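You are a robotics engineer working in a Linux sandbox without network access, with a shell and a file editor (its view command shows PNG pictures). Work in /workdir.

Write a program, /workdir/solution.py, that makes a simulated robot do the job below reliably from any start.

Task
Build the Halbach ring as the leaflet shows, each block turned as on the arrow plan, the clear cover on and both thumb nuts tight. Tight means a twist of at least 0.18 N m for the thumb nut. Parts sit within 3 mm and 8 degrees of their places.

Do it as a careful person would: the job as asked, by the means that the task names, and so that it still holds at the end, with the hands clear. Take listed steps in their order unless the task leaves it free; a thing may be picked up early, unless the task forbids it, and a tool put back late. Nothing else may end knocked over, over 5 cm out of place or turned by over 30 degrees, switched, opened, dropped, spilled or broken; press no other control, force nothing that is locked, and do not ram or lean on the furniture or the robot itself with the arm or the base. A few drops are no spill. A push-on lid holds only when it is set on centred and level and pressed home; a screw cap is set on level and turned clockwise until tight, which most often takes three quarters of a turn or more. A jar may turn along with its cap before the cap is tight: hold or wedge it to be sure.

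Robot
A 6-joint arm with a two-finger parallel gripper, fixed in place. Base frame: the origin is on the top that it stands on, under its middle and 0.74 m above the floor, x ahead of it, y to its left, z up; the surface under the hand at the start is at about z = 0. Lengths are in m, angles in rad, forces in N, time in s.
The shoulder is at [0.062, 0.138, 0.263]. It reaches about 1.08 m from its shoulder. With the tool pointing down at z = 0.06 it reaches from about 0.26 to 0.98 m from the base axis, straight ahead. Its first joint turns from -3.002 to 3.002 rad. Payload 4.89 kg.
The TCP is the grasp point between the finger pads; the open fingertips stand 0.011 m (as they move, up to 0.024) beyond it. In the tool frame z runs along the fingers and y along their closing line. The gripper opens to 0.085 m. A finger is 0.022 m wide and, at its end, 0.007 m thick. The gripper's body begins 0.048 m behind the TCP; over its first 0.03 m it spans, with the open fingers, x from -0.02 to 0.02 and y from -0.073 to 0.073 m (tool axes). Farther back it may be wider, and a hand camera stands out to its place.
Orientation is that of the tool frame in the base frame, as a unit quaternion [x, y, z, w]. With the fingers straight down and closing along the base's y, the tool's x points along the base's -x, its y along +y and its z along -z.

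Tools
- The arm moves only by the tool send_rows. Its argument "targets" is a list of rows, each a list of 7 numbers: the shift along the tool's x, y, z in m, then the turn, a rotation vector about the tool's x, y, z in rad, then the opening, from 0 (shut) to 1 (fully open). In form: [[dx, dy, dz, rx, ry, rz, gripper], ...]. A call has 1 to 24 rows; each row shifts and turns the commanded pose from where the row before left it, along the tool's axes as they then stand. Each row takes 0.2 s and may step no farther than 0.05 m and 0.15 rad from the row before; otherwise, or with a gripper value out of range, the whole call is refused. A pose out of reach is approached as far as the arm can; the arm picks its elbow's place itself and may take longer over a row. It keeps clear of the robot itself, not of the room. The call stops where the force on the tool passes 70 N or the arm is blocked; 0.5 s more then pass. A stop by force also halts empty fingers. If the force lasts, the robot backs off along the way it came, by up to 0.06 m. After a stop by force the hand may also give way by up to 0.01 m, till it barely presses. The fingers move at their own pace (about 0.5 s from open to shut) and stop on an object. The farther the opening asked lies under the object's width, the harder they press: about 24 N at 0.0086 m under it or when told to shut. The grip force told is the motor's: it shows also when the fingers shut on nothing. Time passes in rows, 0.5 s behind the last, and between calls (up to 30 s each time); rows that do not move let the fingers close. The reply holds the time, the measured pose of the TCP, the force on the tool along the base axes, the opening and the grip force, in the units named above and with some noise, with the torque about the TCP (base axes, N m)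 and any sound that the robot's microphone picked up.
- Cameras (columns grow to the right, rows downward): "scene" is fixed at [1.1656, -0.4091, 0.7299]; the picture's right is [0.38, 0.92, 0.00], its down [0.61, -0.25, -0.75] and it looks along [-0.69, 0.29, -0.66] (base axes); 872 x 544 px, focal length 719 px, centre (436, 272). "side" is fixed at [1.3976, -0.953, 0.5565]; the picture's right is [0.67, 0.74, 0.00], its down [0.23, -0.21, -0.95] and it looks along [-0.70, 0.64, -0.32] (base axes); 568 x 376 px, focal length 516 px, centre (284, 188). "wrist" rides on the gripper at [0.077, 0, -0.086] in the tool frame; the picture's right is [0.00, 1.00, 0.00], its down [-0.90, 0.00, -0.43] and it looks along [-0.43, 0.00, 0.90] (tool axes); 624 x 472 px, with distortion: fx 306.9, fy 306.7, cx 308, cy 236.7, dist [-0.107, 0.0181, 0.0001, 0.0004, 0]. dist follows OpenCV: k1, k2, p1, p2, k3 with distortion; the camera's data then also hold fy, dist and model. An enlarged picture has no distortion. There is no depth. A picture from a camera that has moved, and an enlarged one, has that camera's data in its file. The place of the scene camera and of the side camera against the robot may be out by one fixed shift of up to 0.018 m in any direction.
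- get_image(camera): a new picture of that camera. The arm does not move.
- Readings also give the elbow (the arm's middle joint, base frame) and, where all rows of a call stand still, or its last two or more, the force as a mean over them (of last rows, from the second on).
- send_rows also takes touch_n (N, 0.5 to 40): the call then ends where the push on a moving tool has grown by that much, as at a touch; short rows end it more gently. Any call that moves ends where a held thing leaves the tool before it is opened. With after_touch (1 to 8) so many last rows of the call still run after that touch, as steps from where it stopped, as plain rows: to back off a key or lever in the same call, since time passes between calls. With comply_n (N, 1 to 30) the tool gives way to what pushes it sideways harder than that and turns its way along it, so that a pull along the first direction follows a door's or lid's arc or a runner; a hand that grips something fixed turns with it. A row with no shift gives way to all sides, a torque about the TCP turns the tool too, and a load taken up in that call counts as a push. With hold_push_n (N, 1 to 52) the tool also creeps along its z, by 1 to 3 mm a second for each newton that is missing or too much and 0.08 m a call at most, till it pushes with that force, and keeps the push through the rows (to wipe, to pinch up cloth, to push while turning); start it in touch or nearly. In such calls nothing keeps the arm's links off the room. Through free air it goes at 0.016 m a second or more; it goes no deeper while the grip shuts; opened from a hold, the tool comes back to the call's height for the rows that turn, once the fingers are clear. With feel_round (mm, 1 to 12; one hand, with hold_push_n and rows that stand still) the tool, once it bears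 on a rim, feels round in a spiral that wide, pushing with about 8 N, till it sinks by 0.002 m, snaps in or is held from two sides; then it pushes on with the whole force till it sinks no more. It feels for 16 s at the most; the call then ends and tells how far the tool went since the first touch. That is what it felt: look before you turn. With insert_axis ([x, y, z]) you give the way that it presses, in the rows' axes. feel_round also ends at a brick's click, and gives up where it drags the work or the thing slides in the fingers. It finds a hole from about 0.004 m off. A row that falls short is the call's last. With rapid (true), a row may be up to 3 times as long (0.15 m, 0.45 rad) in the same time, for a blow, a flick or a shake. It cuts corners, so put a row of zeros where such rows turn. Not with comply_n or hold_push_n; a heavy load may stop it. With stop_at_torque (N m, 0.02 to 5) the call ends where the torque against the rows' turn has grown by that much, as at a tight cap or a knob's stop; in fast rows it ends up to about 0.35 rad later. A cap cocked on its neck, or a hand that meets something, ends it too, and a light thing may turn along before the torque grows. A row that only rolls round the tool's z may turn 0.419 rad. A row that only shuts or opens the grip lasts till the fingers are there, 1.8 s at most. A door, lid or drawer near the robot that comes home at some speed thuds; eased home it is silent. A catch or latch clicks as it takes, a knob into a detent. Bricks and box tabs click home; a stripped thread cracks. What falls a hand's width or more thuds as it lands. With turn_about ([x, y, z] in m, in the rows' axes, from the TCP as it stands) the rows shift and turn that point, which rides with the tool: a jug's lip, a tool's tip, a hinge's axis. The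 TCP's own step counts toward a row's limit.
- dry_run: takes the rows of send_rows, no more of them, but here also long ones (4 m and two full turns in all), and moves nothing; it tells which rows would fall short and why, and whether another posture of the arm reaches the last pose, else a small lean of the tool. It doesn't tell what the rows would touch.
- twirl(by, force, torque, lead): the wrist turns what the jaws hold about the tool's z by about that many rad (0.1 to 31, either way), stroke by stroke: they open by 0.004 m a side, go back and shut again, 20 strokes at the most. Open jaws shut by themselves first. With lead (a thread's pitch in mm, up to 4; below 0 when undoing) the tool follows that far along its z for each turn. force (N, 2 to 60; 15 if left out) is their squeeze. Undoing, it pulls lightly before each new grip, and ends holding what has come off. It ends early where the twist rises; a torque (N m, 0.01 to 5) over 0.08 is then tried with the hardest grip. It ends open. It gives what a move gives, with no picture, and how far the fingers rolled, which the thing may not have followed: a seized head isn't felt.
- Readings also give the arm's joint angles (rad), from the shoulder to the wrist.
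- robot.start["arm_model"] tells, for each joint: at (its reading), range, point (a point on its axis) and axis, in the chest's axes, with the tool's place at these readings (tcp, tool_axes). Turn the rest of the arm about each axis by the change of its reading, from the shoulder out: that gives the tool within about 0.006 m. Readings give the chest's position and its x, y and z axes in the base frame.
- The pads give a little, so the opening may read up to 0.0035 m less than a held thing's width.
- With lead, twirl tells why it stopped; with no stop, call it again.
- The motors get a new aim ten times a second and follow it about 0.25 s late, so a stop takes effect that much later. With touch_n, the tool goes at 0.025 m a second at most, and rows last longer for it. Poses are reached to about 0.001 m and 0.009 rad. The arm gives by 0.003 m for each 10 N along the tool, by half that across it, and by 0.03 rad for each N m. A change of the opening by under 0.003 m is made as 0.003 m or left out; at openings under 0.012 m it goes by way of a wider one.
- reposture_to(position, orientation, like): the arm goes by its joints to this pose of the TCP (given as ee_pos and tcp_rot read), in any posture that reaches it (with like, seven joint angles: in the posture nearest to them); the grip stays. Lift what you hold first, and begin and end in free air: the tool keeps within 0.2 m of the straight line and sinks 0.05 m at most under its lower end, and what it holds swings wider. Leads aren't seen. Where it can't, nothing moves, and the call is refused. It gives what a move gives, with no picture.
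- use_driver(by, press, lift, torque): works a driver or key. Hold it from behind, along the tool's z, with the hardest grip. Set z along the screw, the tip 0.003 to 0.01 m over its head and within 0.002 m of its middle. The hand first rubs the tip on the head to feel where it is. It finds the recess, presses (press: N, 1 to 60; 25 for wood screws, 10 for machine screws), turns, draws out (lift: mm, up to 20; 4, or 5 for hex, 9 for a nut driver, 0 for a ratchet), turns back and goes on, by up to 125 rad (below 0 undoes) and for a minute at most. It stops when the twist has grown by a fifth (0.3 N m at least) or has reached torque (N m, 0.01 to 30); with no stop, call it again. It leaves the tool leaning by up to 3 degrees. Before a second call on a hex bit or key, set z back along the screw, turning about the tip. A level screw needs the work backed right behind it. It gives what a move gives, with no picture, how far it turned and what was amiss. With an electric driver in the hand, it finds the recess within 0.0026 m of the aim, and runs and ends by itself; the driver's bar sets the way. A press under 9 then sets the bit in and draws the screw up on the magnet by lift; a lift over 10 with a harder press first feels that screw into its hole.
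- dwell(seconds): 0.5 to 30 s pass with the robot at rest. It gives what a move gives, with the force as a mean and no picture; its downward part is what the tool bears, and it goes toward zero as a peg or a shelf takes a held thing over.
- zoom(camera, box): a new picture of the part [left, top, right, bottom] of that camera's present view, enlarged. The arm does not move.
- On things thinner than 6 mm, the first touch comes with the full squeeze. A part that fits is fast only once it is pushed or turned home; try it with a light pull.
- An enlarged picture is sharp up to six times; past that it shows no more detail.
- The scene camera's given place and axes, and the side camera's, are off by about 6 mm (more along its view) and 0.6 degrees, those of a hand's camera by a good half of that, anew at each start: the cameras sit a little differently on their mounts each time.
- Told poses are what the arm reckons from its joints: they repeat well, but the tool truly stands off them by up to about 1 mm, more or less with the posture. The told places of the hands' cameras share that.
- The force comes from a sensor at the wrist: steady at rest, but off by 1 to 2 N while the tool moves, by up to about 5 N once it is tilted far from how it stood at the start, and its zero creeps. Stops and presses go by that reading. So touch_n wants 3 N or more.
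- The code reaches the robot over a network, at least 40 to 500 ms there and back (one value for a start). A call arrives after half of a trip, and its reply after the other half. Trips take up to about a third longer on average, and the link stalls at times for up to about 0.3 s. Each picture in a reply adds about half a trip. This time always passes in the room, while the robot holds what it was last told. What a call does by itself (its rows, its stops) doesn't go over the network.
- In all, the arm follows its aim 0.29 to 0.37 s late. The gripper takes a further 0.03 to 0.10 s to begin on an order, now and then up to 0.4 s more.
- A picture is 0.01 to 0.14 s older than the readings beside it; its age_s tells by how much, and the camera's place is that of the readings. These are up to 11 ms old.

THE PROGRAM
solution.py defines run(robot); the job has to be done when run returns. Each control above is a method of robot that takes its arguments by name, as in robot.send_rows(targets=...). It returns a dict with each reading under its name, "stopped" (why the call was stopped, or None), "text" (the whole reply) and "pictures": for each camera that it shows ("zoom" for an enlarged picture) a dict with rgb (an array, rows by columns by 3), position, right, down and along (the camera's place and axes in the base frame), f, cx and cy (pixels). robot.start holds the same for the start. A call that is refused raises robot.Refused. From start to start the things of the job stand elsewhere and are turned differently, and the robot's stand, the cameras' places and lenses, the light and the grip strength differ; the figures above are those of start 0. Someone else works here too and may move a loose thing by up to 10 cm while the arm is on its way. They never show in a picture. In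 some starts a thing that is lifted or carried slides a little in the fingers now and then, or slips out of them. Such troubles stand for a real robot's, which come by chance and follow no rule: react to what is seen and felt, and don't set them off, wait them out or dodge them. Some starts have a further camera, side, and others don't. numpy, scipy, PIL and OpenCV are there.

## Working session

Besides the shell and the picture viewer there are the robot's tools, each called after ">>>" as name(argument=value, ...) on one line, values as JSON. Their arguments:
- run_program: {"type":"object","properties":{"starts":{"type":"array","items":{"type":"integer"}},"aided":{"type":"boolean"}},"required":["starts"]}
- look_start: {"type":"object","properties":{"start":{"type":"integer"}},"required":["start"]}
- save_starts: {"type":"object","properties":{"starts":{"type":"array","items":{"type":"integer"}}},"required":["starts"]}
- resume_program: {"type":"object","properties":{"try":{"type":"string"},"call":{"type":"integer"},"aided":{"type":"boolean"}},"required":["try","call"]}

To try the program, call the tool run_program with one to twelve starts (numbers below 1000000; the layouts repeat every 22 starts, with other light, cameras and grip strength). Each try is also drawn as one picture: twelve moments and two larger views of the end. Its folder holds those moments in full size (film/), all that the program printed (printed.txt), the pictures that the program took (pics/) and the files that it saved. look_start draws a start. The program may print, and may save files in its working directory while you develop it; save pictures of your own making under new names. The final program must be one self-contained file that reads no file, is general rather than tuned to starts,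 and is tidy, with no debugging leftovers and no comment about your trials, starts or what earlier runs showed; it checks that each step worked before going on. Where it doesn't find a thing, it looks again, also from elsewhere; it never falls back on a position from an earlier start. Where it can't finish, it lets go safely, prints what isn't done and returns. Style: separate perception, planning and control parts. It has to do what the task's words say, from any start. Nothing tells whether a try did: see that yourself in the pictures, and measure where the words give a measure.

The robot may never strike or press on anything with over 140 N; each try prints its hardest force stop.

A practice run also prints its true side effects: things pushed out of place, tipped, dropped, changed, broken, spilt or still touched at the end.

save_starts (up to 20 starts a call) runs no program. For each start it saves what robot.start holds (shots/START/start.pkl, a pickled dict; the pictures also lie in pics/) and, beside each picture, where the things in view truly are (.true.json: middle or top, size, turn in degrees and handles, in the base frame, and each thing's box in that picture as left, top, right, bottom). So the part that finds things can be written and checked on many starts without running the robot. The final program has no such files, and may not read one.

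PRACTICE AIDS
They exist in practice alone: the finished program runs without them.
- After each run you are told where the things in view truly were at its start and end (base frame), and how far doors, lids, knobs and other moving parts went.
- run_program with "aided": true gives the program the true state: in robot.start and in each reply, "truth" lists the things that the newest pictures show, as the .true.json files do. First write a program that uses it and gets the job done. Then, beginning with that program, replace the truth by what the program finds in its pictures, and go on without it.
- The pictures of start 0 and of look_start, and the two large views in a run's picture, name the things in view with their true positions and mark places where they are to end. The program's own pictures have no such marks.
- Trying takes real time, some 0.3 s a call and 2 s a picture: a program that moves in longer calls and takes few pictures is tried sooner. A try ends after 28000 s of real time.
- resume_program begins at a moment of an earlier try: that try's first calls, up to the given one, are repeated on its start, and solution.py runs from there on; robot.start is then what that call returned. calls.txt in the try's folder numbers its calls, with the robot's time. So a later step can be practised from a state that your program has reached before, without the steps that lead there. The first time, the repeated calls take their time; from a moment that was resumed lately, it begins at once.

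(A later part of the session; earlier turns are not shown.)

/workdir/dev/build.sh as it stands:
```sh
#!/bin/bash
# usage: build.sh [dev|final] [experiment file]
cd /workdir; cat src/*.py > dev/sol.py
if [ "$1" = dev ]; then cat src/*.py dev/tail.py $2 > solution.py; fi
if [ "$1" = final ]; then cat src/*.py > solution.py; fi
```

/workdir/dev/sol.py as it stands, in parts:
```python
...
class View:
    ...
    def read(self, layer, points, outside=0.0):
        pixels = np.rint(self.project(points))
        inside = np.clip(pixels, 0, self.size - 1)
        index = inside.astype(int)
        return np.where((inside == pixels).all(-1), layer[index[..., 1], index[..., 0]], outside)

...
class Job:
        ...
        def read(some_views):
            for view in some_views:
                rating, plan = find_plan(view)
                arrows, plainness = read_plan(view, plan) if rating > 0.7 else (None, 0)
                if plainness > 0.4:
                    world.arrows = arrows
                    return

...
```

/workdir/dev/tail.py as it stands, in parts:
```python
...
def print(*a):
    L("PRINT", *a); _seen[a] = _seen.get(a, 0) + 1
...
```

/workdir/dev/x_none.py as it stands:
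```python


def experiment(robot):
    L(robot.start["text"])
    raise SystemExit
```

```bash
cd /workdir; cat dev/lg.sh; cut -c1-200 runs/037_start108/log.txt | sed -n 1,130p
```

```text
#!/bin/bash
# lg.sh run from to [width]
awk -v a=$2 -v b=$3 '$1>=a && $1<=b' /workdir/runs/$1/log.txt | sed 's/; the commanded pose.*//; s/  */ /g' | cut -c1-${4:-230}
  1     1    1        send_rows 1  [ 454.8 -148.   310.5] q7 -0.68 F [0.2, -0.2, 0.3] Tz -0.01 gap 0.0852 0.0  
  2     1    1        get_image
  3     1    1        get_image
  3     1    1   find_plan -> (0.9889 [743.5 94.2 0.0 y-138.8 t0.0])
  3     1    2   find_plan -> (0.988 [742.2 59.8 0.0 y-138.8 t0.0])
  3     1    2   find_leaflet -> (0.8687 [404.2 -282.0 0.0 y-140.7 t0.0])
  3     1    2   find_leaflet -> (0.7152 [407.3 -324.8 0.0 y-140.2 t0.0])
  3     1    2   find_base -> (0.9858 [372.1 112.7 0.0 y-179.9 t0.0])
  3     1    2   find_base -> (0.8989 [378.6 81.1 0.0 y-179.8 t0.0])
  5     6    2        send_rows 16  [359.9 128.6 309.4] q7 -2.25 F [0.1, -0.3, 0.2] Tz 0.02 gap 0.0852 0.0  
  6     6    2        zoom
  6     6    2   find_base -> (0.9975 [373.8 135.4 0.0 y178.5 t0.0])
  6     6    2     base fit [374.7 135.1 -1.8 y178.5 t1.2] 0.86
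  6     6    2   sight_base   -> [-15.1 -104.1 389.7 y36.7 t155.7]
  8    10    2        send_rows 11  [388.6 149.5 310. ] q7 -0.76 F [0.1, -0.3, 0.1] Tz 0.01 gap 0.0852 0.0  
  9    10    2        zoom
  9    10    2   find_base -> (0.9995 [383.2 132.1 0.0 y178.6 t0.0])
  9    10    2     base fit [382.6 131.4 -1.9 y178.6 t1.2] 0.84
  9    10    2   sight_base   -> [-8.5 -116.1 384.8 y-39.9 t155.7]
 11    13    2        send_rows 12  [396.2 117.2 309.8] q7 0.76 F [0.6, 0.2, 0.5] Tz 0.0 gap 0.0852 0.1  
 12    13    2        zoom
 12    13    2   find_base -> (1 [378.9 123.2 0.0 y178.6 t0.0])
 12    13    2     base fit [379.1 122.6 -1.1 y178.6 t0.3] 0.86
 12    13    2   sight_base   -> [-7.9 -113.3 385.1 y-137.7 t155.0]
 14    17    2        send_rows 11  [365.7 108.3 309.7] q7 2.25 F [0.7, -0.2, 0.3] Tz -0.01 gap 0.0852 0.1  
 15    17    2        zoom
 15    17    3   find_base -> (1 [370.9 126.7 0.0 y178.5 t0.0])
 15    17    3     base fit [370.4 126.1 -1.7 y178.5 t0.5] 0.84
 15    17    3   sight_base   -> [-7.6 -115.1 384.7 y140.2 t154.8]
 15    17    3   find_plan -> (0.3682 [428.3 235.2 0.0 y179.8 t0.0])
 15    17    3   find_plan -> (0.7352 [745.9 115.0 0.0 y-139.8 t0.0])
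 15    17    3   find_plan -> (0.549 [745.8 110.0 0.0 y-139.5 t0.0])
 15    17    3   find_plan -> (0.3191 [406.5 228.8 0.0 y-179.8 t0.0])
 15    17    3   find_leaflet -> (0.4568 [221.3 201.8 0.0 y-162.4 t0.0])
 15    17    3   find_leaflet -> (0.478 [509.4 218.9 0.0 y175.0 t0.0])
 15    17    3   find_leaflet -> (0.658 [411.8 -256.5 0.0 y-140.6 t0.0])
 15    17    4   find_leaflet -> (0.5116 [403.2 -252.1 0.0 y-140.6 t0.0])
 17    20    4        send_rows 4  [360.7 109.2 150. ] q7 2.02 F [0.0, -0.2, 0.6] Tz 0.01 gap 0.0852 0.0  
 18    20    4        zoom
 18    20    4   find_base -> (0.9452 [370.3 125.6 0.0 y177.9 t0.0])
 18    20    4     base fit [372.5 125.4 0.8 y178.6 t0.2] 0.80
 18    20    4   sight_base   -> [2.6 -49.3 236.4 y153.5 t154.6]
 20    24    4        send_rows 15  [393.1 125.6 149.6] q7 0.01 F [-0.3, -0.2, -0.1] Tz 0.0 gap 0.0852 0.1  
 21    24    4        zoom
 21    24    4   find_base -> (1 [379.5 126.7 0.0 y178.7 t0.0])
 21    24    4     base fit [381.9 125.6 0.5 y178.6 t0.5] 0.81
 21    24    4   sight_base   -> [0.9 -41.0 240.3 y-90.4 t154.9]
 23    28    4        send_rows 15  [373.1 144.1 149.7] q7 -2.01 F [0.6, -0.3, 0.0] Tz -0.02 gap 0.0852 0.0  
 24    28    4        zoom
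 24    28    4   find_base -> (0.9876 [375.1 135.0 0.0 y178.4 t0.0])
 24    28    4     base fit [376.6 133.8 0.2 y178.5 t0.6] 0.80
 24    28    4   sight_base   -> [2.3 -40.8 240.8 y26.4 t155.2]
 24    28    4   calibrate -> ([80.9 1.5 -85.4 y90.1 t25.1] [376.9 128.3 0.0 y178.5 t0.0] 0.000728)
 24    28    4   find_plan -> (0.3723 [428.3 231.4 0.0 y179.5 t0.0])
 24    28    4   find_plan -> (0.7313 [739.1 114.2 0.0 y-140.5 t0.0])
 24    28    4   find_plan -> (0.5497 [738.6 113.1 0.0 y-139.6 t0.0])
 24    28    4   find_plan -> (0.3283 [415.0 235.0 0.0 y178.5 t0.0])
 24    28    5   find_leaflet -> (0.4537 [222.8 194.9 0.0 y-162.1 t0.0])
 24    28    5   find_leaflet -> (0.4885 [512.0 216.2 0.0 y175.0 t0.0])
 24    28    5   find_leaflet -> (0.6378 [409.3 -247.1 0.0 y-140.9 t0.0])
 24    28    5   find_leaflet -> (0.4951 [408.4 -248.8 0.0 y-140.0 t0.0])
 24    28    5   find_plan -> (0.3723 [428.3 231.4 0.0 y179.5 t0.0])
 24    28    5   find_plan -> (0.7313 [739.1 114.2 0.0 y-140.5 t0.0])
 24    28    5   read_plan -> ([4.71 0.   0.   1.57 0.   0.   1.57 3.14] 0)
 24    28    5   find_plan -> (0.5497 [738.6 113.1 0.0 y-139.6 t0.0])
 24    28    5   find_plan -> (0.3283 [415.0 235.0 0.0 y178.5 t0.0])
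 26    33    5        send_rows 11  [780.2  47.8 309.3] q7 -1.69 F [0.0, 0.1, 0.0] Tz 0.01 gap 0.0852 0.1  
 27    33    5        zoom
 27    33    5   find_plan -> (0.1412 [429.5 221.5 0.0 y174.7 t0.0])
 27    33    5   find_leaflet -> (0.3646 [673.0 61.2 0.0 y0.7 t0.0])
 27    33    5   find_plan -> (0.1412 [429.5 221.5 0.0 y174.7 t0.0])
 29    37    6        send_rows 15  [ 433.8 -344.3  309.9] q7 -1.80 F [0.3, -0.3, -0.1] Tz 0.0 gap 0.0852 0.1  
 30    37    6        zoom
 30    37    6   find_plan -> (0 None)
 30    37    6   find_leaflet -> (0.2659 [432.2 260.4 0.0 y25.3 t0.0])
 30    37    6   find_plan -> (0 None)
 31    37    6        get_image
 31    37    6   find_plan -> (0.9878 [742.2 91.7 0.0 y-138.8 t0.0])
 31    37    6   read_plan -> ([4.71 0.   1.57 3.14 4.71 0.   1.57 3.14] 0.75)
 31    37    9   map b(709,160) b(569,64) b(659,360) b(585,192) b(581,406) b(594,331) b(459,357) n(170,90)
 31    37   11   map b(709,160) b(569,64) b(659,360) b(585,192) b(581,406) b(594,331) b(459,356) n(174,93)
 31    37   14   map b(709,160) b(569,64) b(585,192) n(174,93) b(581,405) b(659,359) b(459,356) b(595,331) b(768,220) n(165,-269) c(298,-131)
 31    37   15   map b(709,160) b(569,64) b(585,192) n(174,93) b(581,405) b(659,359) b(459,356) b(595,331) b(768,220) n(165,-269) c(298,-131)
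 31    37   15 > fit  block
 32    37   15   choose_grasp  block[569.3 64.0 16.0 y27.1 t0.0] -> (grasp[569.3 64.0 43.3 y-62.9 t180.0] n11)
 33    50   15        send_rows 11  [568.8  64.4 117.1] q7 -2.18 F [0.4, -0.1, -0.1] Tz 0.0 gap 0.034 0.1  
 34    50   15        zoom
 34    50   15   map b(709,160) b(585,192) n(174,93) b(581,405) b(659,359) b(459,356) b(595,331) b(768,220) n(165,-269) c(298,-131) b(569,65)
 35    50   15        zoom
 35    50   15   measure_loose  block[569.3 65.2 16.0 y27.1 t0.0] [569.3 64.0 16.0 y27.1 t0.0]  -> (block[569.7 65.2 16.1 y27.2 t0.0] 0.9405)
 36    50   15   choose_grasp  block[569.7 65.2 16.1 y27.2 t0.0] -> (grasp[569.7 65.1 43.4 y-62.8 t180.0] ([569.7 65.1 118.4 y-62.8 t180.0]))
 37    52   15        send_rows 2  [569.9  65.   70.6] q7 -2.18 F [0.2, -0.6, 0.3] Tz 0.01 gap 0.0336 0.1  
 38    54   15        send_rows 7 {'touch_n': 4.0} [570.   64.9  42.6] q7 -2.18 F [0.2, -0.3, 0.0] Tz -0.01 gap 0.0336 0.1  
 39    55   15        send_rows 1  [569.9  64.9  42.6] q7 -2.18 F [0.4, 0.0, 0.0] Tz 0.0 gap 0.02 36.1  
 41    58   15        send_rows 7  [415.5  87.2 112.3] q7 -1.68 F [0.4, 0.0, -0.7] Tz -0.02 gap 0.02 36.1  
 42    58   15        zoom
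 42    58   15     base fit [377.0 128.5 0.1 y178.7 t0.0] 0.68
 42    58   15   track_base   0.5 -> True
 43    58   15        zoom
 43    58   16   measure_held  block[-0.0 0.0 27.3 y-90.0 t180.0]  -> ([1.2 -0.3 25.0 y-90.0 t179.7] 0.7976)
 43    58   16 > lower_onto  [415.7 88.1 30.0 y-1.3 t0.0]
 44    59   16        send_rows 1  [416.3  89.1 112.3] q7 -1.68 F [-0.4, -0.4, 0.0] Tz 0.0 gap 0.02 36.1  
 45    60   16        send_rows 1  [415.8  89.5  75.1] q7 -1.68 F [0.2, -0.3, 0.1] Tz 0.03 gap 0.02 36.6  
 46    61   16        send_rows 6 {'touch_n': 4.0} [415.5  88.5  71.8] q7 -1.68 F [0.2, -0.3, -0.5] Tz -0.01 gap 0.02 36.4 stopped in row 3: the force on the tool changed by as much as was asked; the 
 46    61   16   lower_onto -> [415.6 89.2 55.0 y-91.3 t179.7]
 46    61   16 > press_home  [415.6 89.2 55.0 y-91.3 t179.7]
 47    69   16        send_rows 5 {'hold_push_n': 8, 'feel_round': 3} [415.7  86.6  56.7] q7 -1.70 F [0.6, 0.4, 1.1] Tz 0.01 gap 0.02 36.0 stopped in row 5: it sank and bears again, or is held from tw
 47    69   16   press_home -> True
 48    70   16        send_rows 1  [415.7  86.6  56.6] q7 -1.70 F [0.2, -0.4, -0.1] Tz 0.0 gap 0.0288 0.2  
 50    71   16        send_rows 2  [415.4  85.3 131.4] q7 -1.71 F [0.0, 0.0, -0.2] Tz -0.01 gap 0.0288 0.0  
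 51    71   16        zoom
 51    71   16   measure_seated  block [415.7 88.1 30.0 y-1.3 t0.0] [377.0 128.5 0.0 y178.7 t0.0]  -> ([415.9 87.0 30.8 y-1.3 t0.6] True)
 51    71   16   is_seated   block 3 -> True
 51    71   16 > fit  block
 52    71   16   choose_grasp  block[585.4 192.4 16.0 y-166.4 t0.0] -> (grasp[585.4 192.4 43.3 y-76.4 t180.0] n5)
 53    74   16        send_rows 5  [585.3 192.7 117.8] q7 -1.70 F [0.1, -0.4, 0.2] Tz -0.01 gap 0.034 0.0  
 54    74   16        zoom
 54    74   16   map n(174,93) b(581,405) b(659,359) b(459,356) b(768,220) n(165,-269) c(298,-131) b(710,161) b(585,192) b(592,333)
 55    74   16        zoom
 55    74   17   measure_loose  block[584.9 192.2 16.0 y-165.0 t0.0] [585.4 192.4 16.0 y-166.4 t0.0]  -> (block[584.6 192.1 16.1 y-165.8 t0.0] 0.9286)
 56    74   17   choose_grasp  block[584.6 192.1 16.1 y-165.8 t0.0] -> (grasp[584.7 192.1 43.4 y-75.8 t180.0] ([584.7 192.0 118.4 y-75.8 t180.0]))
 57    76   17        send_rows 2  [584.9 191.7  71.4] q7 -1.71 F [-0.2, 0.0, -0.1] Tz 0.01 gap 0.034 0.0  
 58    78   17        send_rows 8 {'touch_n': 4.0} [585.  191.8  43.2] q7 -1.71 F [-0.2, -0.6, 0.0] Tz 0.02 gap 0.034 0.1  
 59    79   17        send_rows 1  [585.  191.8  43.2] q7 -1.71 F [0.0, -0.4, 0.3] Tz 0.01 gap 0.02 36.4  
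 61    82   17        send_rows 7  [417.3 166.8 112.6] q7 -1.46 F [0.3, -0.5, -0.4] Tz 0.0 gap 0.02 36.5  
 62    82   17        zoom
 62    82   17     base fit [376.8 128.5 0.3 y178.5 t0.0] 0.80
 62    82   17   track_base   0.5 -> True
 63    82   17        zoom
 63    82   17   measure_held  block[-0.0 0.0 27.3 y90.0 t180.0]  -> ([1.5 -0.3 25.2 y90.0 t178.6] 0.6667)
```

```bash
cd /workdir; grep -E "measure_held|feel_round|measure_seated|PRINT|lower_onto ->" runs/037_start108/log.txt | sed 's/  */ /g' | cut -c1-230; grep -n "def measure_held" -A32 src/b_see.py; grep -n "def fit_edges" -A62 src/b_see.py
```

```text
 43 58 16 measure_held block[-0.0 0.0 27.3 y-90.0 t180.0] -> ([1.2 -0.3 25.0 y-90.0 t179.7] 0.7976)
 46 61 16 lower_onto -> [415.6 89.2 55.0 y-91.3 t179.7]
 47 69 16 send_rows 5 {'hold_push_n': 8, 'feel_round': 3} [415.7 86.6 56.7] q7 -1.70 F [0.6, 0.4, 1.1] Tz 0.01 gap 0.02 36.0 stopped in row 5: it sank and bears again, or is held from two sides; the commanded pose i 
 51 71 16 measure_seated block [415.7 88.1 30.0 y-1.3 t0.0] [377.0 128.5 0.0 y178.7 t0.0] -> ([415.9 87.0 30.8 y-1.3 t0.6] True)
 63 82 17 measure_held block[-0.0 0.0 27.3 y90.0 t180.0] -> ([1.5 -0.3 25.2 y90.0 t178.6] 0.6667)
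 66 86 17 lower_onto -> [417.0 167.9 55.3 y-91.5 t178.6]
 67 91 17 send_rows 5 {'hold_push_n': 8, 'feel_round': 3} [417.9 166.4 57.2] q7 -1.46 F [-0.2, -0.7, 0.8] Tz 0.02 gap 0.02 36.1 stopped in row 5: it sank and bears again, or is held from two sides; the commanded pose i 
 71 93 17 measure_seated block [417.4 167.1 30.0 y178.5 t0.0] [376.8 128.5 0.0 y178.5 t0.0] -> ([417.8 166.7 30.7 y178.5 t0.6] True)
 83 105 18 measure_held block[-0.0 0.0 27.3 y-90.0 t180.0] -> ([-1.3 -0.2 28.8 y-89.9 t178.9] 0.6786)
 86 109 19 lower_onto -> [338.3 167.7 58.8 y-91.4 t178.9]
 87 112 19 send_rows 5 {'hold_push_n': 8, 'feel_round': 3} [338.2 168.5 57.3] q7 -1.42 F [-0.8, -0.6, 7.6] Tz 0.01 gap 0.02 36.5 stopped in row 5: it sank and bears again, or is held from two sides; the commanded pose i 
 91 115 19 measure_seated block [338.5 168.5 30.0 y-1.6 t0.0] [377.1 127.8 0.0 y178.4 t0.0] -> ([338.2 167.6 31.2 y-1.4 t0.8] True)
103 127 20 measure_held block[0.0 0.0 27.3 y0.0 t180.0] -> ([-0.1 -0.3 27.8 y0.5 t178.2] 0.7143)
106 131 20 lower_onto -> [337.0 89.9 57.8 y178.9 t178.2]
110 134 20 measure_seated block [336.3 89.5 30.0 y178.5 t0.0] [376.9 128.1 0.0 y178.5 t0.0] -> ([335.6 89.7 31.5 y178.5 t0.5] True)
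122 146 21 measure_held block[0.0 -0.0 27.3 y90.0 t180.0] -> ([1.4 -0.3 25.5 y90.0 t178.7] 0.7857)
125 150 21 lower_onto -> [433.4 127.0 55.6 y178.3 t178.7]
126 153 21 send_rows 5 {'hold_push_n': 8, 'feel_round': 3} [432.1 127. 57.5] q7 0.01 F [0.2, -0.1, 1.0] Tz 0.0 gap 0.02 35.8 stopped in row 5: it sank and bears again, or is held from two sides; the commanded pose i 
130 156 21 measure_seated block [432.6 126.6 30.0 y88.4 t0.0] [376.6 128.2 0.0 y178.4 t0.0] -> ([432.5 126.9 31.2 y88.7 t0.2] True)
142 170 22 measure_held block[0.0 0.0 27.3 y-90.0 t180.0] -> ([0.5 -0.3 26.5 y-89.7 t179.7] 0.8095)
145 175 22 lower_onto -> [376.3 72.3 56.5 y178.9 t179.7]
149 177 22 measure_seated block [375.8 72.1 30.0 y-91.4 t0.0] [377.1 128.1 0.0 y178.6 t0.0] -> ([375.2 72.5 31.2 y-91.5 t0.4] True)
161 189 22 measure_held block[0.0 0.0 27.3 y-90.0 t180.0] -> ([1.3 -0.3 25.4 y-89.3 t178.9] 0.8095)
164 193 22 lower_onto -> [378.6 184.2 55.5 y179.2 t178.9]
165 201 22 send_rows 5 {'hold_push_n': 8, 'feel_round': 3} [376.5 184.3 57.2] q7 0.17 F [1.5, 0.0, 0.5] Tz -0.01 gap 0.02 36.4 stopped in row 5: it sank and bears again, or is held from two sides; the commanded pose i 
169 203 23 measure_seated block [377.8 183.9 30.0 y-91.5 t0.0] [376.3 127.9 0.0 y178.5 t0.0] -> ([377.4 183.9 31.5 y-91.5 t0.2] True)
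181 217 23 measure_held block[-0.0 0.0 27.3 y0.0 t180.0] -> ([-0.9 -0.2 27.1 y-0.1 t178.5] 0.7262)
184 221 23 lower_onto -> [321.0 129.7 57.2 y88.5 t178.5]
185 224 23 send_rows 5 {'hold_push_n': 8, 'feel_round': 3} [320.3 128.6 55.1] q7 1.55 F [0.8, -0.2, -0.4] Tz 0.01 gap 0.02 36.4 stopped in row 5: it sank and bears again, or is held from two sides; the commanded pose i 
189 227 23 measure_seated block [320.6 129.6 30.0 y88.6 t0.0] [376.6 128.2 0.0 y178.6 t0.0] -> ([319.9 129.9 31.2 y88.5 t0.3] True)
193 228 23 measure_seated block [320.2 129.4 30.0 y88.5 t0.0] [376.2 127.9 0.0 y178.5 t0.0] -> ([320.2 130.1 32.7 y88.4 t1.0] True)
194 228 24 measure_seated block [320.2 129.4 30.0 y88.5 t0.0] [376.2 127.9 0.0 y178.5 t0.0] -> ([320.0 129.9 31.7 y88.5 t0.2] True)
194 228 24 measure_seated block [335.6 89.3 30.0 y178.5 t0.0] [376.2 127.9 0.0 y178.5 t0.0] -> ([335.4 90.3 31.7 y178.3 t1.1] True)
194 228 24 measure_seated block [374.8 71.9 30.0 y-91.5 t0.0] [376.2 127.9 0.0 y178.5 t0.0] -> ([374.7 72.9 31.4 y-91.6 t1.0] True)
194 228 24 measure_seated block [414.8 87.3 30.0 y-1.5 t0.0] [376.2 127.9 0.0 y178.5 t0.0] -> ([414.8 88.0 32.3 y-0.8 t1.2] True)
194 228 24 measure_seated block [432.2 126.5 30.0 y88.5 t0.0] [376.2 127.9 0.0 y178.5 t0.0] -> ([432.1 127.4 32.6 y88.7 t1.0] True)
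195 228 24 measure_seated block [432.2 126.5 30.0 y88.5 t0.0] [376.2 127.9 0.0 y178.5 t0.0] -> ([432.3 127.1 31.4 y88.8 t0.5] True)
195 228 24 measure_seated block [416.8 166.5 30.0 y178.5 t0.0] [376.2 127.9 0.0 y178.5 t0.0] -> ([417.0 167.0 32.7 y178.6 t0.8] True)
196 228 24 measure_seated block [416.8 166.5 30.0 y178.5 t0.0] [376.2 127.9 0.0 y178.5 t0.0] -> ([417.1 166.9 31.4 y178.4 t0.4] True)
196 228 24 measure_seated block [377.7 183.9 30.0 y-91.5 t0.0] [376.2 127.9 0.0 y178.5 t0.0] -> ([377.5 184.2 33.0 y-91.4 t0.5] True)
197 228 24 measure_seated block [377.7 183.9 30.0 y-91.5 t0.0] [376.2 127.9 0.0 y178.5 t0.0] -> ([377.5 184.2 31.5 y-91.4 t0.1] True)
197 228 24 measure_seated block [337.6 168.5 30.0 y-1.5 t0.0] [376.2 127.9 0.0 y178.5 t0.0] -> ([337.6 168.5 32.9 y-1.4 t0.6] True)
198 228 24 measure_seated block [337.6 168.5 30.0 y-1.5 t0.0] [376.2 127.9 0.0 y178.5 t0.0] -> ([337.4 168.4 31.8 y-1.3 t0.2] True)
208 246 30 measure_held cover[11.9 -0.0 29.4 y-118.4 t159.4] -> ([11.1 -0.2 29.3 y-118.3 t159.4] 0.7)
225 262 31 measure_held cover[-0.0 0.0 30.0 y-90.0 t180.0] -> ([-0.4 -0.3 29.0 y-90.5 t179.9] 0.7319)
228 266 31 lower_onto -> [376.5 128.7 75.0 y88.2 t179.9]
234 270 31 measure_seated cover [376.5 127.9 46.0 y178.5 t0.0] [376.5 127.9 0.0 y178.5 t0.0] -> ([375.8 128.4 47.0 y178.9 t0.1] True)
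246 286 32 measure_held nut[0.0 0.0 19.3 y67.5 t180.0] -> ([0.1 -0.4 19.8 y67.5 t179.4] 0.9362)
249 290 32 lower_onto -> [470.3 126.3 78.8 y-136.6 t179.4]
297 385 33 measure_seated nut [470.7 126.0 59.0 y178.4 t0.0] [376.7 128.7 0.0 y178.4 t0.0] -> ([470.8 125.8 59.5 y178.4 t1.0] True)
728:def measure_held(view, held, hidden):
729-    """Where a part sits in the tool's frame, and the share of its edges that were met."""
730-    axes = view.tool[:3, :3]
731-    expected = view.tool @ held.pose
732-    is_cover = held.kind == "cover"
733-
734-    def fit(pose, reach=0.0015):
735-        return fit_edges(view, EDGES[held.kind], pose, IN_HAND[held.kind], reach, axes, hidden if is_cover else None)
736-
737-    fits = [fit(start, reach) for start in either_way_up(held.kind, expected) for reach in (0.0015, 0.003)]
738-    if max(share for _, share in fits) < 0.7:
739-        shifts = np.arange(-3, 4) * 0.003
740-        turns = np.arange(-3, 4) * 0.1
741-        rate = (lambda poses: rate_cover(view, poses, 0.0025)) if is_cover else skin_rating(view, SOLIDS[held.kind])
742-        poses = nudged(expected, grid(shifts, [0], shifts, [0], turns, turns[1:-1] / 2 if is_cover else [0]), axes)
743-        for start in (expected, *poses[np.argsort(-rate(poses))[:3]]):
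744-            match = climb(rate, start, (0.002, 0, 0.002, 0, 0.05, 0.02 * is_cover), axes)[1]
745-            fits += [fit(pose) for pose in either_way_up(held.kind, match)]
746-    pose, share = max(fits, key=lambda found: support(view, held.kind, *found))
747-    return inverse(view.tool) @ pose, share
748-
749-
750-def measure_seated(view, kind, seat, base, hidden):
751-    """Where a part stands that should be in a seat, and whether it shows there at all."""
752-    buried = below(lambda points: base_height(base, points))
753-    spread = (0.001, 0.001, 0.003, 0.03, 0.03, 0.03 * (kind != "nut"))
754-    pose, share = fit_edges(view, EDGES[kind], seat, spread, 0.002, hidden=either(buried, hidden))
755-    if kind == "cover":
756-        return pose, share > 0.3 and rate_cover(view, pose, 0.003) > 0.35 or share > 0.52
757-    top = HULLS[kind][:, 2].max() - 1e-4
758-    colours = skin_share(view, kind, pose, either(hidden, lambda points: carry(inverse(pose), points)[..., 2] < top))
759-    return pose, share > 0.3 and colours > 0.75 or kind == "nut" and share > 0.55
760-
249:def fit_edges(view, edges, pose, spread, reach, axes=np.eye(3), hidden=None):
250-    """Lays an edge model on the picture; returns the pose and the share of edges that were met.
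251-
252-    `spread` tells how far each shift and turn along the axes is expected to go, and `reach`
253-    how far from the model the first search looks.
254-    """
255-    spread = np.maximum(spread, 1e-7)
256-    total = np.zeros(6)
257-    scale = view.scale(pose[:3, 3])
258-    finest = max(1.5, 0.0004 * scale)
259-    share = 0.0
260-    for search in np.geomspace(max(reach * scale, finest), finest, 4)[[0, 0, 1, 2, 3, 3]]:
261-        rows = turned_rows(edges, pose)
262-        used = facing(view, rows) & view.shows(rows[:, 0], search + 3)
263-        if hidden is not None:
264-            used &= ~hidden(rows[:, 0])
265-        if used.sum() < 15:
266-            return pose, 0.0
267-        pixels = view.project(rows[used, 0])
268-        normals = unit(view.project(rows[used, 0] + 1e-4 * rows[used, 1]) - pixels)[:, ::-1] * (1, -1)
269-        offsets = nearest_edges(view, pixels, normals, search)
270-        met = ~np.isnan(offsets)
271-        points, normals = rows[used, 0][met], normals[met]
272-        moved = [view.project(points + 1e-5 * axis) for axis in axes.T]
273-        moved += [view.project(points + 1e-5 * np.cross(axis, points - pose[:3, 3])) for axis in axes.T]
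274-        slopes = np.stack([((there - pixels[met]) * normals).sum(1) / 1e-5 for there in moved], 1)
275-        change = np.zeros(6)
276-        for width in search / np.array([1, 2, 3, 4, 4, 4]):
277-            weights = 1 / (width ** 2 + (offsets[met] - slopes @ change) ** 2) / 4
278-            normal_matrix = (slopes.T * weights) @ slopes + np.diag(spread ** -2)
279-            change = np.linalg.solve(normal_matrix, slopes.T @ (weights * offsets[met]) - total / spread ** 2)
280-        total += change
281-        pose = nudged(pose, change, axes)
282-        share = (abs(offsets[met] - slopes @ change) < finest / 2).sum() / len(offsets)
283-    return pose, share
284-
285-
286-# ---- The base and the two boards: flat prints, matched by their colours ----
287-
288-def on_face(points):
289-    return carry(board_face(np.eye(4)), points)
290-
291-
292-BASE_PRINT = [
293-    ("yellow", patch(STRIPE_MIDDLE, STRIPE_HALF, PLATE_TOP, (16, 4))),
294-    ("dark", np.r_[circle((0, 0), 0.076, RING_TOP), circle((0, 0), 0.030, RING_TOP, 16)]),
295-    ("pale", np.r_[grid((-0.106, 0.106), np.linspace(-0.104, 0.082, 12), [PLATE_TOP]),
296-                   grid((-0.09, -0.075, 0.075, 0.09), (-0.078, -0.066, 0.066, 0.08), [PLATE_TOP])])]
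297-PLAN_PRINT = [
298-    ("yellow", on_face(patch(PLAN_STRIPE_MIDDLE, PLAN_STRIPE_HALF, 0.0, (20, 4)))),
299-    ("dark", on_face(np.r_[circle(PLAN_DISC, 0.028), circle(PLAN_DISC, 0.045)])),
300-    ("painted", on_face(np.concatenate([
301-        grid((-0.019, 0.019), (-0.019, 0.019), [0]) + (*PLAN_DISC, 0) + spot
302-        for spot in PLAN_SQUARE_RADIUS * unit(np.c_[POCKETS, np.zeros(8)])]))),
303-    ("pale", on_face(np.r_[circle(PLAN_DISC, 0.016, count=16), circle(PLAN_DISC, 0.124, count=40)]))]
304-LEAFLET_STRIPES = np.array([np.linspace((*left, 0), (*right, 0), 8) for left, right in (
305-    ((-0.187, 0.168), (-0.102, 0.154)), ((-0.188, 0.034), (-0.103, 0.021)),
306-    ((-0.054, 0.047), (0.033, 0.032)), ((0.083, 0.017), (0.183, 0.017)))])
307-LEAFLET_PRINT = [
308-    ("yellow", on_face(LEAFLET_STRIPES.reshape(-1, 3))),
309-    ("dark", on_face(np.concatenate([circle(middle, radius, count=14) for radius in (0.014, 0.028)
310-                                     for middle in ((-0.135, 0.199), (-0.001, 0.078), (0.133, 0.069))]))),
311-    ("pale", on_face(np.r_[grid((-0.205, -0.072, -0.064, 0.062, 0.205), np.linspace(0.01, 0.25, 12), [0]),
```

```bash
cd /workdir; cat > tmp/q2.py <<'E'
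import re, glob, numpy as np
np.set_printoptions(suppress=True, precision=2, linewidth=200)
for d in sorted(glob.glob('/workdir/runs/03[23]_*')+glob.glob('/workdir/runs/029_*')+glob.glob('/workdir/runs/037_*')):
    s=open(d+'/log.txt').read()
    m=re.findall(r'measure_held  block\[(\S+) (\S+) (\S+) y\S+ t180.0\]  -> \(\[(\S+) (\S+) (\S+) y\S+ t(\S+)\] (\S+)\)', s)
    if not m: continue
    a=np.array(m,float); dlt=a[:,3:6]-a[:,:3]
    cal=re.search(r'calibrate -> \((\[.*?\]).*?\] (\S+)\)', s)
    print(d.split('/')[-1], 'n',len(a), 'med', np.median(dlt,0), 'feels', s.count("feel_round"), cal and cal.groups())
E
python3 tmp/q2.py
```

```text
029_start57 n 8 med [-0.4  0.   0.5] feels 4 ('[77.3 -0.7 -90.1 y89.7 t25.4]', '0.000591')
029_start58 n 8 med [ 1.2 -0.3 -0.8] feels 7 ('[77.9 -1.0 -83.0 y90.1 t25.1]', '0.0004053')
029_start59 n 8 med [-1.1 -0.3  0.4] feels 5 ('[78.0 -1.0 -94.4 y90.1 t25.2]', '0.0005728')
029_start60 n 9 med [-1.3  0.   1.1] feels 8 ('[78.9 1.5 -89.1 y90.1 t25.5]', '0.0005465')
029_start61 n 7 med [-0.6 -0.2  0.9] feels 7 ('[75.0 -0.0 -82.2 y90.0 t25.9]', '0.0006192')
029_start62 n 9 med [-0.5 -0.2  0.4] feels 3 ('[71.6 3.6 -81.7 y90.4 t25.5]', '0.0005645')
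029_start63 n 9 med [-1.5  0.   0.5] feels 5 ('[77.9 2.3 -86.1 y90.1 t25.5]', '0.0007313')
029_start66 n 8 med [-0.05  0.    0.25] feels 4 ('[78.1 -0.6 -89.8 y90.2 t25.8]', '0.0003497')
029_start67 n 8 med [-1.4   0.2   1.15] feels 8 ('[76.6 3.4 -87.0 y89.8 t25.3]', '0.0005524')
029_start68 n 8 med [-0.1 -0.1  0.1] feels 5 ('[73.6 -1.8 -79.6 y89.8 t25.8]', '0.00047')
029_start69 n 10 med [-1.    0.2   0.85] feels 7 ('[78.1 1.8 -84.3 y89.9 t25.6]', '0.0005849')
029_start70 n 8 med [-0.75  0.05  0.85] feels 4 ('[77.1 0.8 -91.2 y90.0 t25.8]', '0.0004469')
032_start71 n 9 med [0.  0.  0.4] feels 4 ('[77.5 2.0 -86.2 y90.2 t25.6]', '0.0004062')
032_start72 n 8 med [ 0.7 -0.1 -1. ] feels 5 ('[79.4 1.1 -87.2 y89.8 t25.2]', '0.0006426')
032_start73 n 8 med [-0.35 -0.2   0.85] feels 6 ('[75.2 -1.5 -80.3 y90.1 t25.6]', '0.0005259')
032_start74 n 8 med [-0.15 -0.1  -0.05] feels 3 ('[79.1 1.1 -91.7 y90.1 t25.4]', '0.0004812')
032_start75 n 9 med [-0.2 -0.2  1.5] feels 4 ('[78.3 -2.4 -87.1 y90.3 t25.6]', '0.0008391')
032_start76 n 8 med [-1.15  0.35  0.55] feels 7 ('[77.2 -5.1 -88.8 y88.5 t25.7]', '0.0009578')
032_start77 n 8 med [ 0.95  0.1  -0.55] feels 3 ('[80.1 1.2 -83.7 y89.9 t25.5]', '0.0007942')
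032_start79 n 8 med [0.05 0.   0.8 ] feels 5 ('[77.1 -1.4 -80.6 y90.0 t25.7]', '0.0005332')
032_start80 n 8 med [-0.4 -0.1 -0. ] feels 5 ('[77.0 -1.5 -92.0 y90.0 t25.6]', '0.0005134')
032_start81 n 8 med [ 0.7   0.05 -1.05] feels 7 ('[77.3 4.0 -79.8 y90.0 t25.6]', '0.000606')
032_start82 n 9 med [-0.8  0.   0.6] feels 5 ('[77.2 -2.4 -88.1 y90.0 t25.6]', '0.0004733')
032_start83 n 8 med [-0.05 -0.15  0.3 ] feels 5 ('[75.5 -0.1 -82.1 y90.0 t25.3]', '0.0005926')
033_start75 n 9 med [0.  0.  0.2] feels 5 ('[78.1 -2.3 -87.2 y90.1 t25.6]', '0.0007101')
033_start80 n 8 med [-0.55 -0.2   0.25] feels 5 ('[76.7 -2.2 -92.0 y89.6 t25.5]', '0.0005942')
033_start84 n 9 med [-0.2  0.3  1.2] feels 5 ('[75.7 -2.1 -89.1 y89.5 t25.4]', '0.000573')
033_start85 n 8 med [ 0.15 -0.1   0.25] feels 3 ('[74.2 -0.0 -81.5 y89.6 t25.6]', '0.0005689')
033_start88 n 9 med [0.2 0.  0.7] feels 6 ('[78.6 -0.5 -81.8 y89.8 t25.4]', '0.0005487')
033_start89 n 8 med [-1.35  0.    0.7 ] feels 7 ('[76.3 4.7 -85.2 y90.2 t25.7]', '0.0005583')
033_start90 n 8 med [ 0.5   0.1  -0.55] feels 5 ('[80.4 -1.2 -89.2 y89.5 t25.5]', '0.0005589')
033_start91 n 8 med [-1.2   0.05  0.8 ] feels 7 ('[71.6 0.8 -79.5 y90.0 t25.6]', '0.0007317')
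033_start92 n 8 med [ 0.15 -0.1   0.25] feels 4 ('[76.7 -0.2 -82.4 y89.9 t25.6]', '0.0004394')
033_start93 n 8 med [-1.15 -0.05  0.55] feels 3 ('[71.0 -4.8 -80.1 y89.9 t25.5]', '0.0004462')
033_start94 n 8 med [ 0.1  0.  -0.2] feels 4 ('[77.5 -0.1 -85.5 y89.9 t25.2]', '0.0004746')
033_start95 n 8 med [-0.2 -0.1  0.2] feels 4 ('[76.9 2.9 -83.9 y89.8 t25.7]', '0.0005813')
037_start108 n 8 med [ 0.85 -0.3  -1.3 ] feels 6 ('[80.9 1.5 -85.4 y90.1 t25.1]', '0.000728')
```

```bash
cd /workdir; dev/build.sh dev dev/x_none.py
```

```text
(no output)
```

>>> resume_program(try="034_start108", call=167)

```text
start 108: the program ran to its end; ended at 228 s after 0 calls; force stops 1, the hardest at 70 N; side effects: ring block1 is still touched; picture: runs/038_start108/film.png
truly, at the start (base frame, m): ring base middle [0.377, 0.138, 0.029], turned 179.0 degrees; arrow block middle [0.709, 0.161, 0.016], turned -54.0 degrees; arrow block middle [0.657, 0.359, 0.016], turned 166.0 degrees; arrow block middle [0.58, 0.404, 0.016], turned -65.0 degrees; arrow block middle [0.458, 0.355, 0.016], turned -51.0 degrees; arrow block middle [0.57, 0.065, 0.016], turned -62.0 degrees; arrow block middle [0.585, 0.192, 0.016], turned 105.0 degrees; arrow block middle [0.592, 0.33, 0.016], turned 156.0 degrees; arrow block middle [0.766, 0.221, 0.016], turned 131.0 degrees; clear cover middle [0.3, -0.131, 0.014], turned -45.0 degrees; thumb nut middle [0.169, 0.089, 0.008], turned 123.0 degrees; thumb nut middle [0.167, -0.27, 0.008], turned 138.0 degrees; leaflet middle [0.472, -0.315, 0.133], turned -141.0 degrees
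truly, at the end (base frame, m): ring base middle [0.377, 0.136, 0.029], turned 179.0 degrees; arrow block middle [0.433, 0.125, 0.03], turned -1.0 degrees; arrow block middle [0.377, 0.183, 0.03], turned 179.0 degrees; arrow block middle [0.376, 0.07, 0.03], turned 179.0 degrees; arrow block middle [0.338, 0.167, 0.03], turned -91.0 degrees; arrow block middle [0.415, 0.086, 0.03], turned -91.0 degrees; arrow block middle [0.417, 0.165, 0.03], turned 89.0 degrees; arrow block middle [0.336, 0.087, 0.03], turned 89.0 degrees; arrow block middle [0.766, 0.221, 0.016], turned 131.0 degrees; clear cover middle [0.3, -0.131, 0.014], turned -45.0 degrees; thumb nut middle [0.169, 0.089, 0.008], turned 123.0 degrees; arrow plan middle [0.794, 0.046, 0.133], turned -139.0 degrees
```

```bash
cd /workdir; cat runs/038_start108/log.txt | cut -c1-600
```

```text
  0     0    1 t: 227.5
ee_pos: [0.3759, 0.1839, 0.0572]
tcp_rot: [0.007, 1.0, -0.018, 0.022]
ft_force: [9.0, -10.3, 7.1]
mean force: [-0.95, -0.36, 6.07]
ft_torque: [-0.19, -0.16, -0.08]
finger_gap: 0.02
grasp_force: 36.1
joint angles: [0.182, 0.29, 0.0, 2.557, 2.885, 1.613, 0.195]
elbow: [0.1779, 0.0291, 0.6699]
joints allow a turn about the tool's z of: [2.793, -3.142]
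the tool went since the first touch: [-0.0016, -0.0002, 0.0003]
chest position: [0.0001, -0.0, 0.263]
chest axes: [[1.0, 0.0, 0.0001], [0.0, 1.0, 0.0], [-0.0001, 0.0, 1.0]]
stops so far: 1, the hardest at 70 N
  0     0    1 exit
```

>>> resume_program(try="034_start108", call=166)

```text
start 108: the program ran to its end; ended at 208 s after 0 calls; force stops 1, the hardest at 70 N; side effects: ring block1 is still touched; picture: runs/039_start108/film.png
truly, at the start (base frame, m): ring base middle [0.377, 0.138, 0.029], turned 179.0 degrees; arrow block middle [0.709, 0.161, 0.016], turned -54.0 degrees; arrow block middle [0.657, 0.359, 0.016], turned 166.0 degrees; arrow block middle [0.58, 0.404, 0.016], turned -65.0 degrees; arrow block middle [0.458, 0.355, 0.016], turned -51.0 degrees; arrow block middle [0.57, 0.065, 0.016], turned -62.0 degrees; arrow block middle [0.585, 0.192, 0.016], turned 105.0 degrees; arrow block middle [0.592, 0.33, 0.016], turned 156.0 degrees; arrow block middle [0.766, 0.221, 0.016], turned 131.0 degrees; clear cover middle [0.3, -0.131, 0.014], turned -45.0 degrees; thumb nut middle [0.169, 0.089, 0.008], turned 123.0 degrees; thumb nut middle [0.167, -0.27, 0.008], turned 138.0 degrees; leaflet middle [0.472, -0.315, 0.133], turned -141.0 degrees
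truly, at the end (base frame, m): ring base middle [0.377, 0.138, 0.029], turned 179.0 degrees; arrow block middle [0.433, 0.127, 0.03], turned -1.0 degrees; arrow block middle [0.378, 0.184, 0.044], turned 179.0 degrees; arrow block middle [0.376, 0.071, 0.03], turned 179.0 degrees; arrow block middle [0.338, 0.169, 0.03], turned -91.0 degrees; arrow block middle [0.415, 0.087, 0.03], turned -91.0 degrees; arrow block middle [0.417, 0.166, 0.03], turned 89.0 degrees; arrow block middle [0.336, 0.089, 0.03], turned 89.0 degrees; arrow block middle [0.766, 0.221, 0.016], turned 131.0 degrees; clear cover middle [0.3, -0.131, 0.014], turned -45.0 degrees; thumb nut middle [0.169, 0.089, 0.008], turned 123.0 degrees; arrow plan middle [0.794, 0.046, 0.133], turned -139.0 degrees
```

```bash
cd /workdir; cat runs/039_start108/log.txt | cut -c1-700; grep -h "force on the tool passed\|70 N\|passed" runs/0*/log.txt | cut -c1-260 | head -20
```

```text
  0     0    1 t: 208.4
ee_pos: [0.3774, 0.1839, 0.0709]
tcp_rot: [0.006, 1.0, -0.001, 0.008]
ft_force: [-2.9, 0.4, -1.3]
ft_torque: [0.05, 0.1, -0.02]
finger_gap: 0.02
grasp_force: 36.6
joint angles: [0.154, 0.23, 0.0, 2.543, 2.787, 1.576, 0.168]
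elbow: [0.1541, 0.0221, 0.677]
joints allow a turn about the tool's z of: [2.793, -3.142]
chest position: [0.0001, -0.0, 0.263]
chest axes: [[1.0, 0.0, 0.0], [0.0, 1.0, 0.0], [0.0, 0.0, 1.0]]
stops so far: 1, the hardest at 70 N
stopped in row 3: the force on the tool changed by as much as was asked; the commanded pose now lies on the row's line, as far along as the tool got
  0     0    1 exit
232   300   34        send_rows 22  [787.7 -58.7 122.2] q7 -0.83 F [-1.1, -3.4, 1.5] Tz 0.07 gap 0.0808 0.2 stopped in row 20: the force on the tool passed its limit at 75 N (the readings are from after the stop); the  
232   300   34 PRINT Setback: a move was stopped: stopped in row 20: the force on the tool passed its limit at 75 N (the readings are from after the stop); the commanded pose is now the measured one.
200   291   35        send_rows 1  [ 227.8 -227.6   29. ] q7 -1.05 F [0.5, 2.8, 4.9] Tz 0.1 gap 0.0447 28.5 stopped in row 1: the force on the tool passed its limit at 70 N (the readings are from af 
stops so far: 1, the hardest at 70 N
stops so far: 1, the hardest at 70 N
```

>>> resume_program(try="034_start108", call=86)

```text
start 108: the program ran to its end; ended at 110 s after 0 calls; force stops 0; side effects: ring block3 is still touched; picture: runs/040_start108/film.png
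truly, at the start (base frame, m): ring base middle [0.377, 0.138, 0.029], turned 179.0 degrees; arrow block middle [0.709, 0.161, 0.016], turned -54.0 degrees; arrow block middle [0.657, 0.359, 0.016], turned 166.0 degrees; arrow block middle [0.58, 0.404, 0.016], turned -65.0 degrees; arrow block middle [0.458, 0.355, 0.016], turned -51.0 degrees; arrow block middle [0.57, 0.065, 0.016], turned -62.0 degrees; arrow block middle [0.585, 0.192, 0.016], turned 105.0 degrees; arrow block middle [0.592, 0.33, 0.016], turned 156.0 degrees; arrow block middle [0.766, 0.221, 0.016], turned 131.0 degrees; clear cover middle [0.3, -0.131, 0.014], turned -45.0 degrees; thumb nut middle [0.169, 0.089, 0.008], turned 123.0 degrees; thumb nut middle [0.167, -0.27, 0.008], turned 138.0 degrees; leaflet middle [0.472, -0.315, 0.133], turned -141.0 degrees
truly, at the end (base frame, m): ring base middle [0.377, 0.138, 0.029], turned 179.0 degrees; arrow block middle [0.709, 0.161, 0.016], turned -54.0 degrees; arrow block middle [0.657, 0.359, 0.016], turned 166.0 degrees; arrow block middle [0.58, 0.404, 0.016], turned -65.0 degrees; arrow block middle [0.338, 0.169, 0.03], turned -91.0 degrees; arrow block middle [0.416, 0.087, 0.03], turned -91.0 degrees; arrow block middle [0.417, 0.166, 0.03], turned 89.0 degrees; arrow block middle [0.592, 0.33, 0.016], turned 156.0 degrees; arrow block middle [0.766, 0.221, 0.016], turned 131.0 degrees; clear cover middle [0.3, -0.131, 0.014], turned -45.0 degrees; thumb nut middle [0.169, 0.089, 0.008], turned 123.0 degrees; thumb nut middle [0.167, -0.27, 0.008], turned 138.0 degrees
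```

>>> resume_program(try="034_start108", call=126)

```text
start 108: the program ran to its end; ended at 161 s after 0 calls; force stops 1, the hardest at 70 N; side effects: ring block0 is still touched; picture: runs/041_start108/film.png
truly, at the start (base frame, m): ring base middle [0.377, 0.138, 0.029], turned 179.0 degrees; arrow block middle [0.709, 0.161, 0.016], turned -54.0 degrees; arrow block middle [0.657, 0.359, 0.016], turned 166.0 degrees; arrow block middle [0.58, 0.404, 0.016], turned -65.0 degrees; arrow block middle [0.458, 0.355, 0.016], turned -51.0 degrees; arrow block middle [0.57, 0.065, 0.016], turned -62.0 degrees; arrow block middle [0.585, 0.192, 0.016], turned 105.0 degrees; arrow block middle [0.592, 0.33, 0.016], turned 156.0 degrees; arrow block middle [0.766, 0.221, 0.016], turned 131.0 degrees; clear cover middle [0.3, -0.131, 0.014], turned -45.0 degrees; thumb nut middle [0.169, 0.089, 0.008], turned 123.0 degrees; thumb nut middle [0.167, -0.27, 0.008], turned 138.0 degrees; leaflet middle [0.472, -0.315, 0.133], turned -141.0 degrees
truly, at the end (base frame, m): ring base middle [0.377, 0.138, 0.029], turned 179.0 degrees; arrow block middle [0.433, 0.127, 0.03], turned -1.0 degrees; arrow block middle [0.657, 0.359, 0.016], turned 166.0 degrees; arrow block middle [0.58, 0.404, 0.016], turned -65.0 degrees; arrow block middle [0.338, 0.169, 0.03], turned -91.0 degrees; arrow block middle [0.415, 0.087, 0.03], turned -91.0 degrees; arrow block middle [0.417, 0.166, 0.03], turned 89.0 degrees; arrow block middle [0.336, 0.089, 0.03], turned 89.0 degrees; arrow block middle [0.766, 0.221, 0.016], turned 131.0 degrees; clear cover middle [0.3, -0.131, 0.014], turned -45.0 degrees; thumb nut middle [0.169, 0.089, 0.008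], turned 123.0 degrees; arrow plan middle [0.794, 0.046, 0.133], turned -139.0 degrees; leaflet middle [0.472, -0.315, 0.133], turned -141.0 degrees
```

```bash
cd /workdir; cat runs/041_start108/log.txt | cut -c1-700 | grep -v "chest\|elbow\|joint"
```

```text
  0     0    1 t: 161.2
ee_pos: [0.4332, 0.1272, 0.0583]
tcp_rot: [0.012, 1.0, -0.001, -0.018]
ft_force: [-1.0, -0.3, 1.2]
mean force: [1.09, -1.2, 6.19]
ft_torque: [0.04, -0.07, 0.01]
finger_gap: 0.02
grasp_force: 36.2
the tool went since the first touch: [0.0013, 0.0001, 0.0002]
stops so far: 1, the hardest at 70 N
stopped in row 5: it sank and bears again, or is held from two sides; the commanded pose is now the measured one
  0     0    1 exit
```

>>> resume_program(try="034_start108", call=106)

```text
start 108: the program ran to its end; ended at 133 s after 0 calls; force stops 1, the hardest at 70 N; side effects: ring block6 is still touched; picture: runs/042_start108/film.png
truly, at the start (base frame, m): ring base middle [0.377, 0.138, 0.029], turned 179.0 degrees; arrow block middle [0.709, 0.161, 0.016], turned -54.0 degrees; arrow block middle [0.657, 0.359, 0.016], turned 166.0 degrees; arrow block middle [0.58, 0.404, 0.016], turned -65.0 degrees; arrow block middle [0.458, 0.355, 0.016], turned -51.0 degrees; arrow block middle [0.57, 0.065, 0.016], turned -62.0 degrees; arrow block middle [0.585, 0.192, 0.016], turned 105.0 degrees; arrow block middle [0.592, 0.33, 0.016], turned 156.0 degrees; arrow block middle [0.766, 0.221, 0.016], turned 131.0 degrees; clear cover middle [0.3, -0.131, 0.014], turned -45.0 degrees; thumb nut middle [0.169, 0.089, 0.008], turned 123.0 degrees; thumb nut middle [0.167, -0.27, 0.008], turned 138.0 degrees; leaflet middle [0.472, -0.315, 0.133], turned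 -141.0 degrees
truly, at the end (base frame, m): ring base middle [0.377, 0.138, 0.029], turned 179.0 degrees; arrow block middle [0.709, 0.161, 0.016], turned -54.0 degrees; arrow block middle [0.657, 0.359, 0.016], turned 166.0 degrees; arrow block middle [0.58, 0.404, 0.016], turned -65.0 degrees; arrow block middle [0.338, 0.169, 0.03], turned -91.0 degrees; arrow block middle [0.415, 0.087, 0.03], turned -91.0 degrees; arrow block middle [0.417, 0.166, 0.03], turned 89.0 degrees; arrow block middle [0.336, 0.089, 0.03], turned 89.0 degrees; arrow block middle [0.766, 0.221, 0.016], turned 131.0 degrees; clear cover middle [0.3, -0.131, 0.014], turned -45.0 degrees; thumb nut middle [0.169, 0.089, 0.008], turned 123.0 degrees; leaflet middle [0.472, -0.315, 0.133], turned -141.0 degrees
```

```bash
cd /workdir; cat runs/042_start108/log.txt | cut -c1-700 | grep -v "chest\|elbow\|joints allow"
```

```text
  0     0    1 t: 132.8
ee_pos: [0.3363, 0.089, 0.0546]
tcp_rot: [0.007, 1.0, 0.0, 0.006]
ft_force: [4.0, -0.6, -0.5]
mean force: [-2.11, -0.2, 4.22]
ft_torque: [0.06, -0.03, -0.03]
finger_gap: 0.02
grasp_force: 36.1
joint angles: [-0.169, 0.19, 0.0, 2.761, 2.964, 1.569, -0.155]
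the tool went since the first touch: [-0.0009, -0.0005, -0.0018]
stops so far: 1, the hardest at 70 N
stopped in row 5: the force on the tool passed its limit at 70 N (the readings are from after the stop); the commanded pose is now the measured one
  0     0    1 exit
```

>>> resume_program(try="034_start108", call=105)

```text
start 108: the program ran to its end; ended at 128 s after 0 calls; force stops 0; side effects: ring block6 is still touched; picture: runs/043_start108/film.png
truly, at the start (base frame, m): ring base middle [0.377, 0.138, 0.029], turned 179.0 degrees; arrow block middle [0.709, 0.161, 0.016], turned -54.0 degrees; arrow block middle [0.657, 0.359, 0.016], turned 166.0 degrees; arrow block middle [0.58, 0.404, 0.016], turned -65.0 degrees; arrow block middle [0.458, 0.355, 0.016], turned -51.0 degrees; arrow block middle [0.57, 0.065, 0.016], turned -62.0 degrees; arrow block middle [0.585, 0.192, 0.016], turned 105.0 degrees; arrow block middle [0.592, 0.33, 0.016], turned 156.0 degrees; arrow block middle [0.766, 0.221, 0.016], turned 131.0 degrees; clear cover middle [0.3, -0.131, 0.014], turned -45.0 degrees; thumb nut middle [0.169, 0.089, 0.008], turned 123.0 degrees; thumb nut middle [0.167, -0.27, 0.008], turned 138.0 degrees; leaflet middle [0.472, -0.315, 0.133], turned -141.0 degrees
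truly, at the end (base frame, m): ring base middle [0.377, 0.138, 0.029], turned 179.0 degrees; arrow block middle [0.709, 0.161, 0.016], turned -54.0 degrees; arrow block middle [0.657, 0.359, 0.016], turned 166.0 degrees; arrow block middle [0.58, 0.404, 0.016], turned -65.0 degrees; arrow block middle [0.338, 0.169, 0.03], turned -91.0 degrees; arrow block middle [0.416, 0.087, 0.03], turned -91.0 degrees; arrow block middle [0.417, 0.166, 0.03], turned 89.0 degrees; arrow block middle [0.337, 0.089, 0.044], turned 89.0 degrees; arrow block middle [0.766, 0.221, 0.016], turned 131.0 degrees; clear cover middle [0.3, -0.131, 0.014], turned -45.0 degrees; thumb nut middle [0.169, 0.089, 0.008], turned 123.0 degrees; leaflet middle [0.472, -0.315, 0.133], turned -141.0 degrees
```

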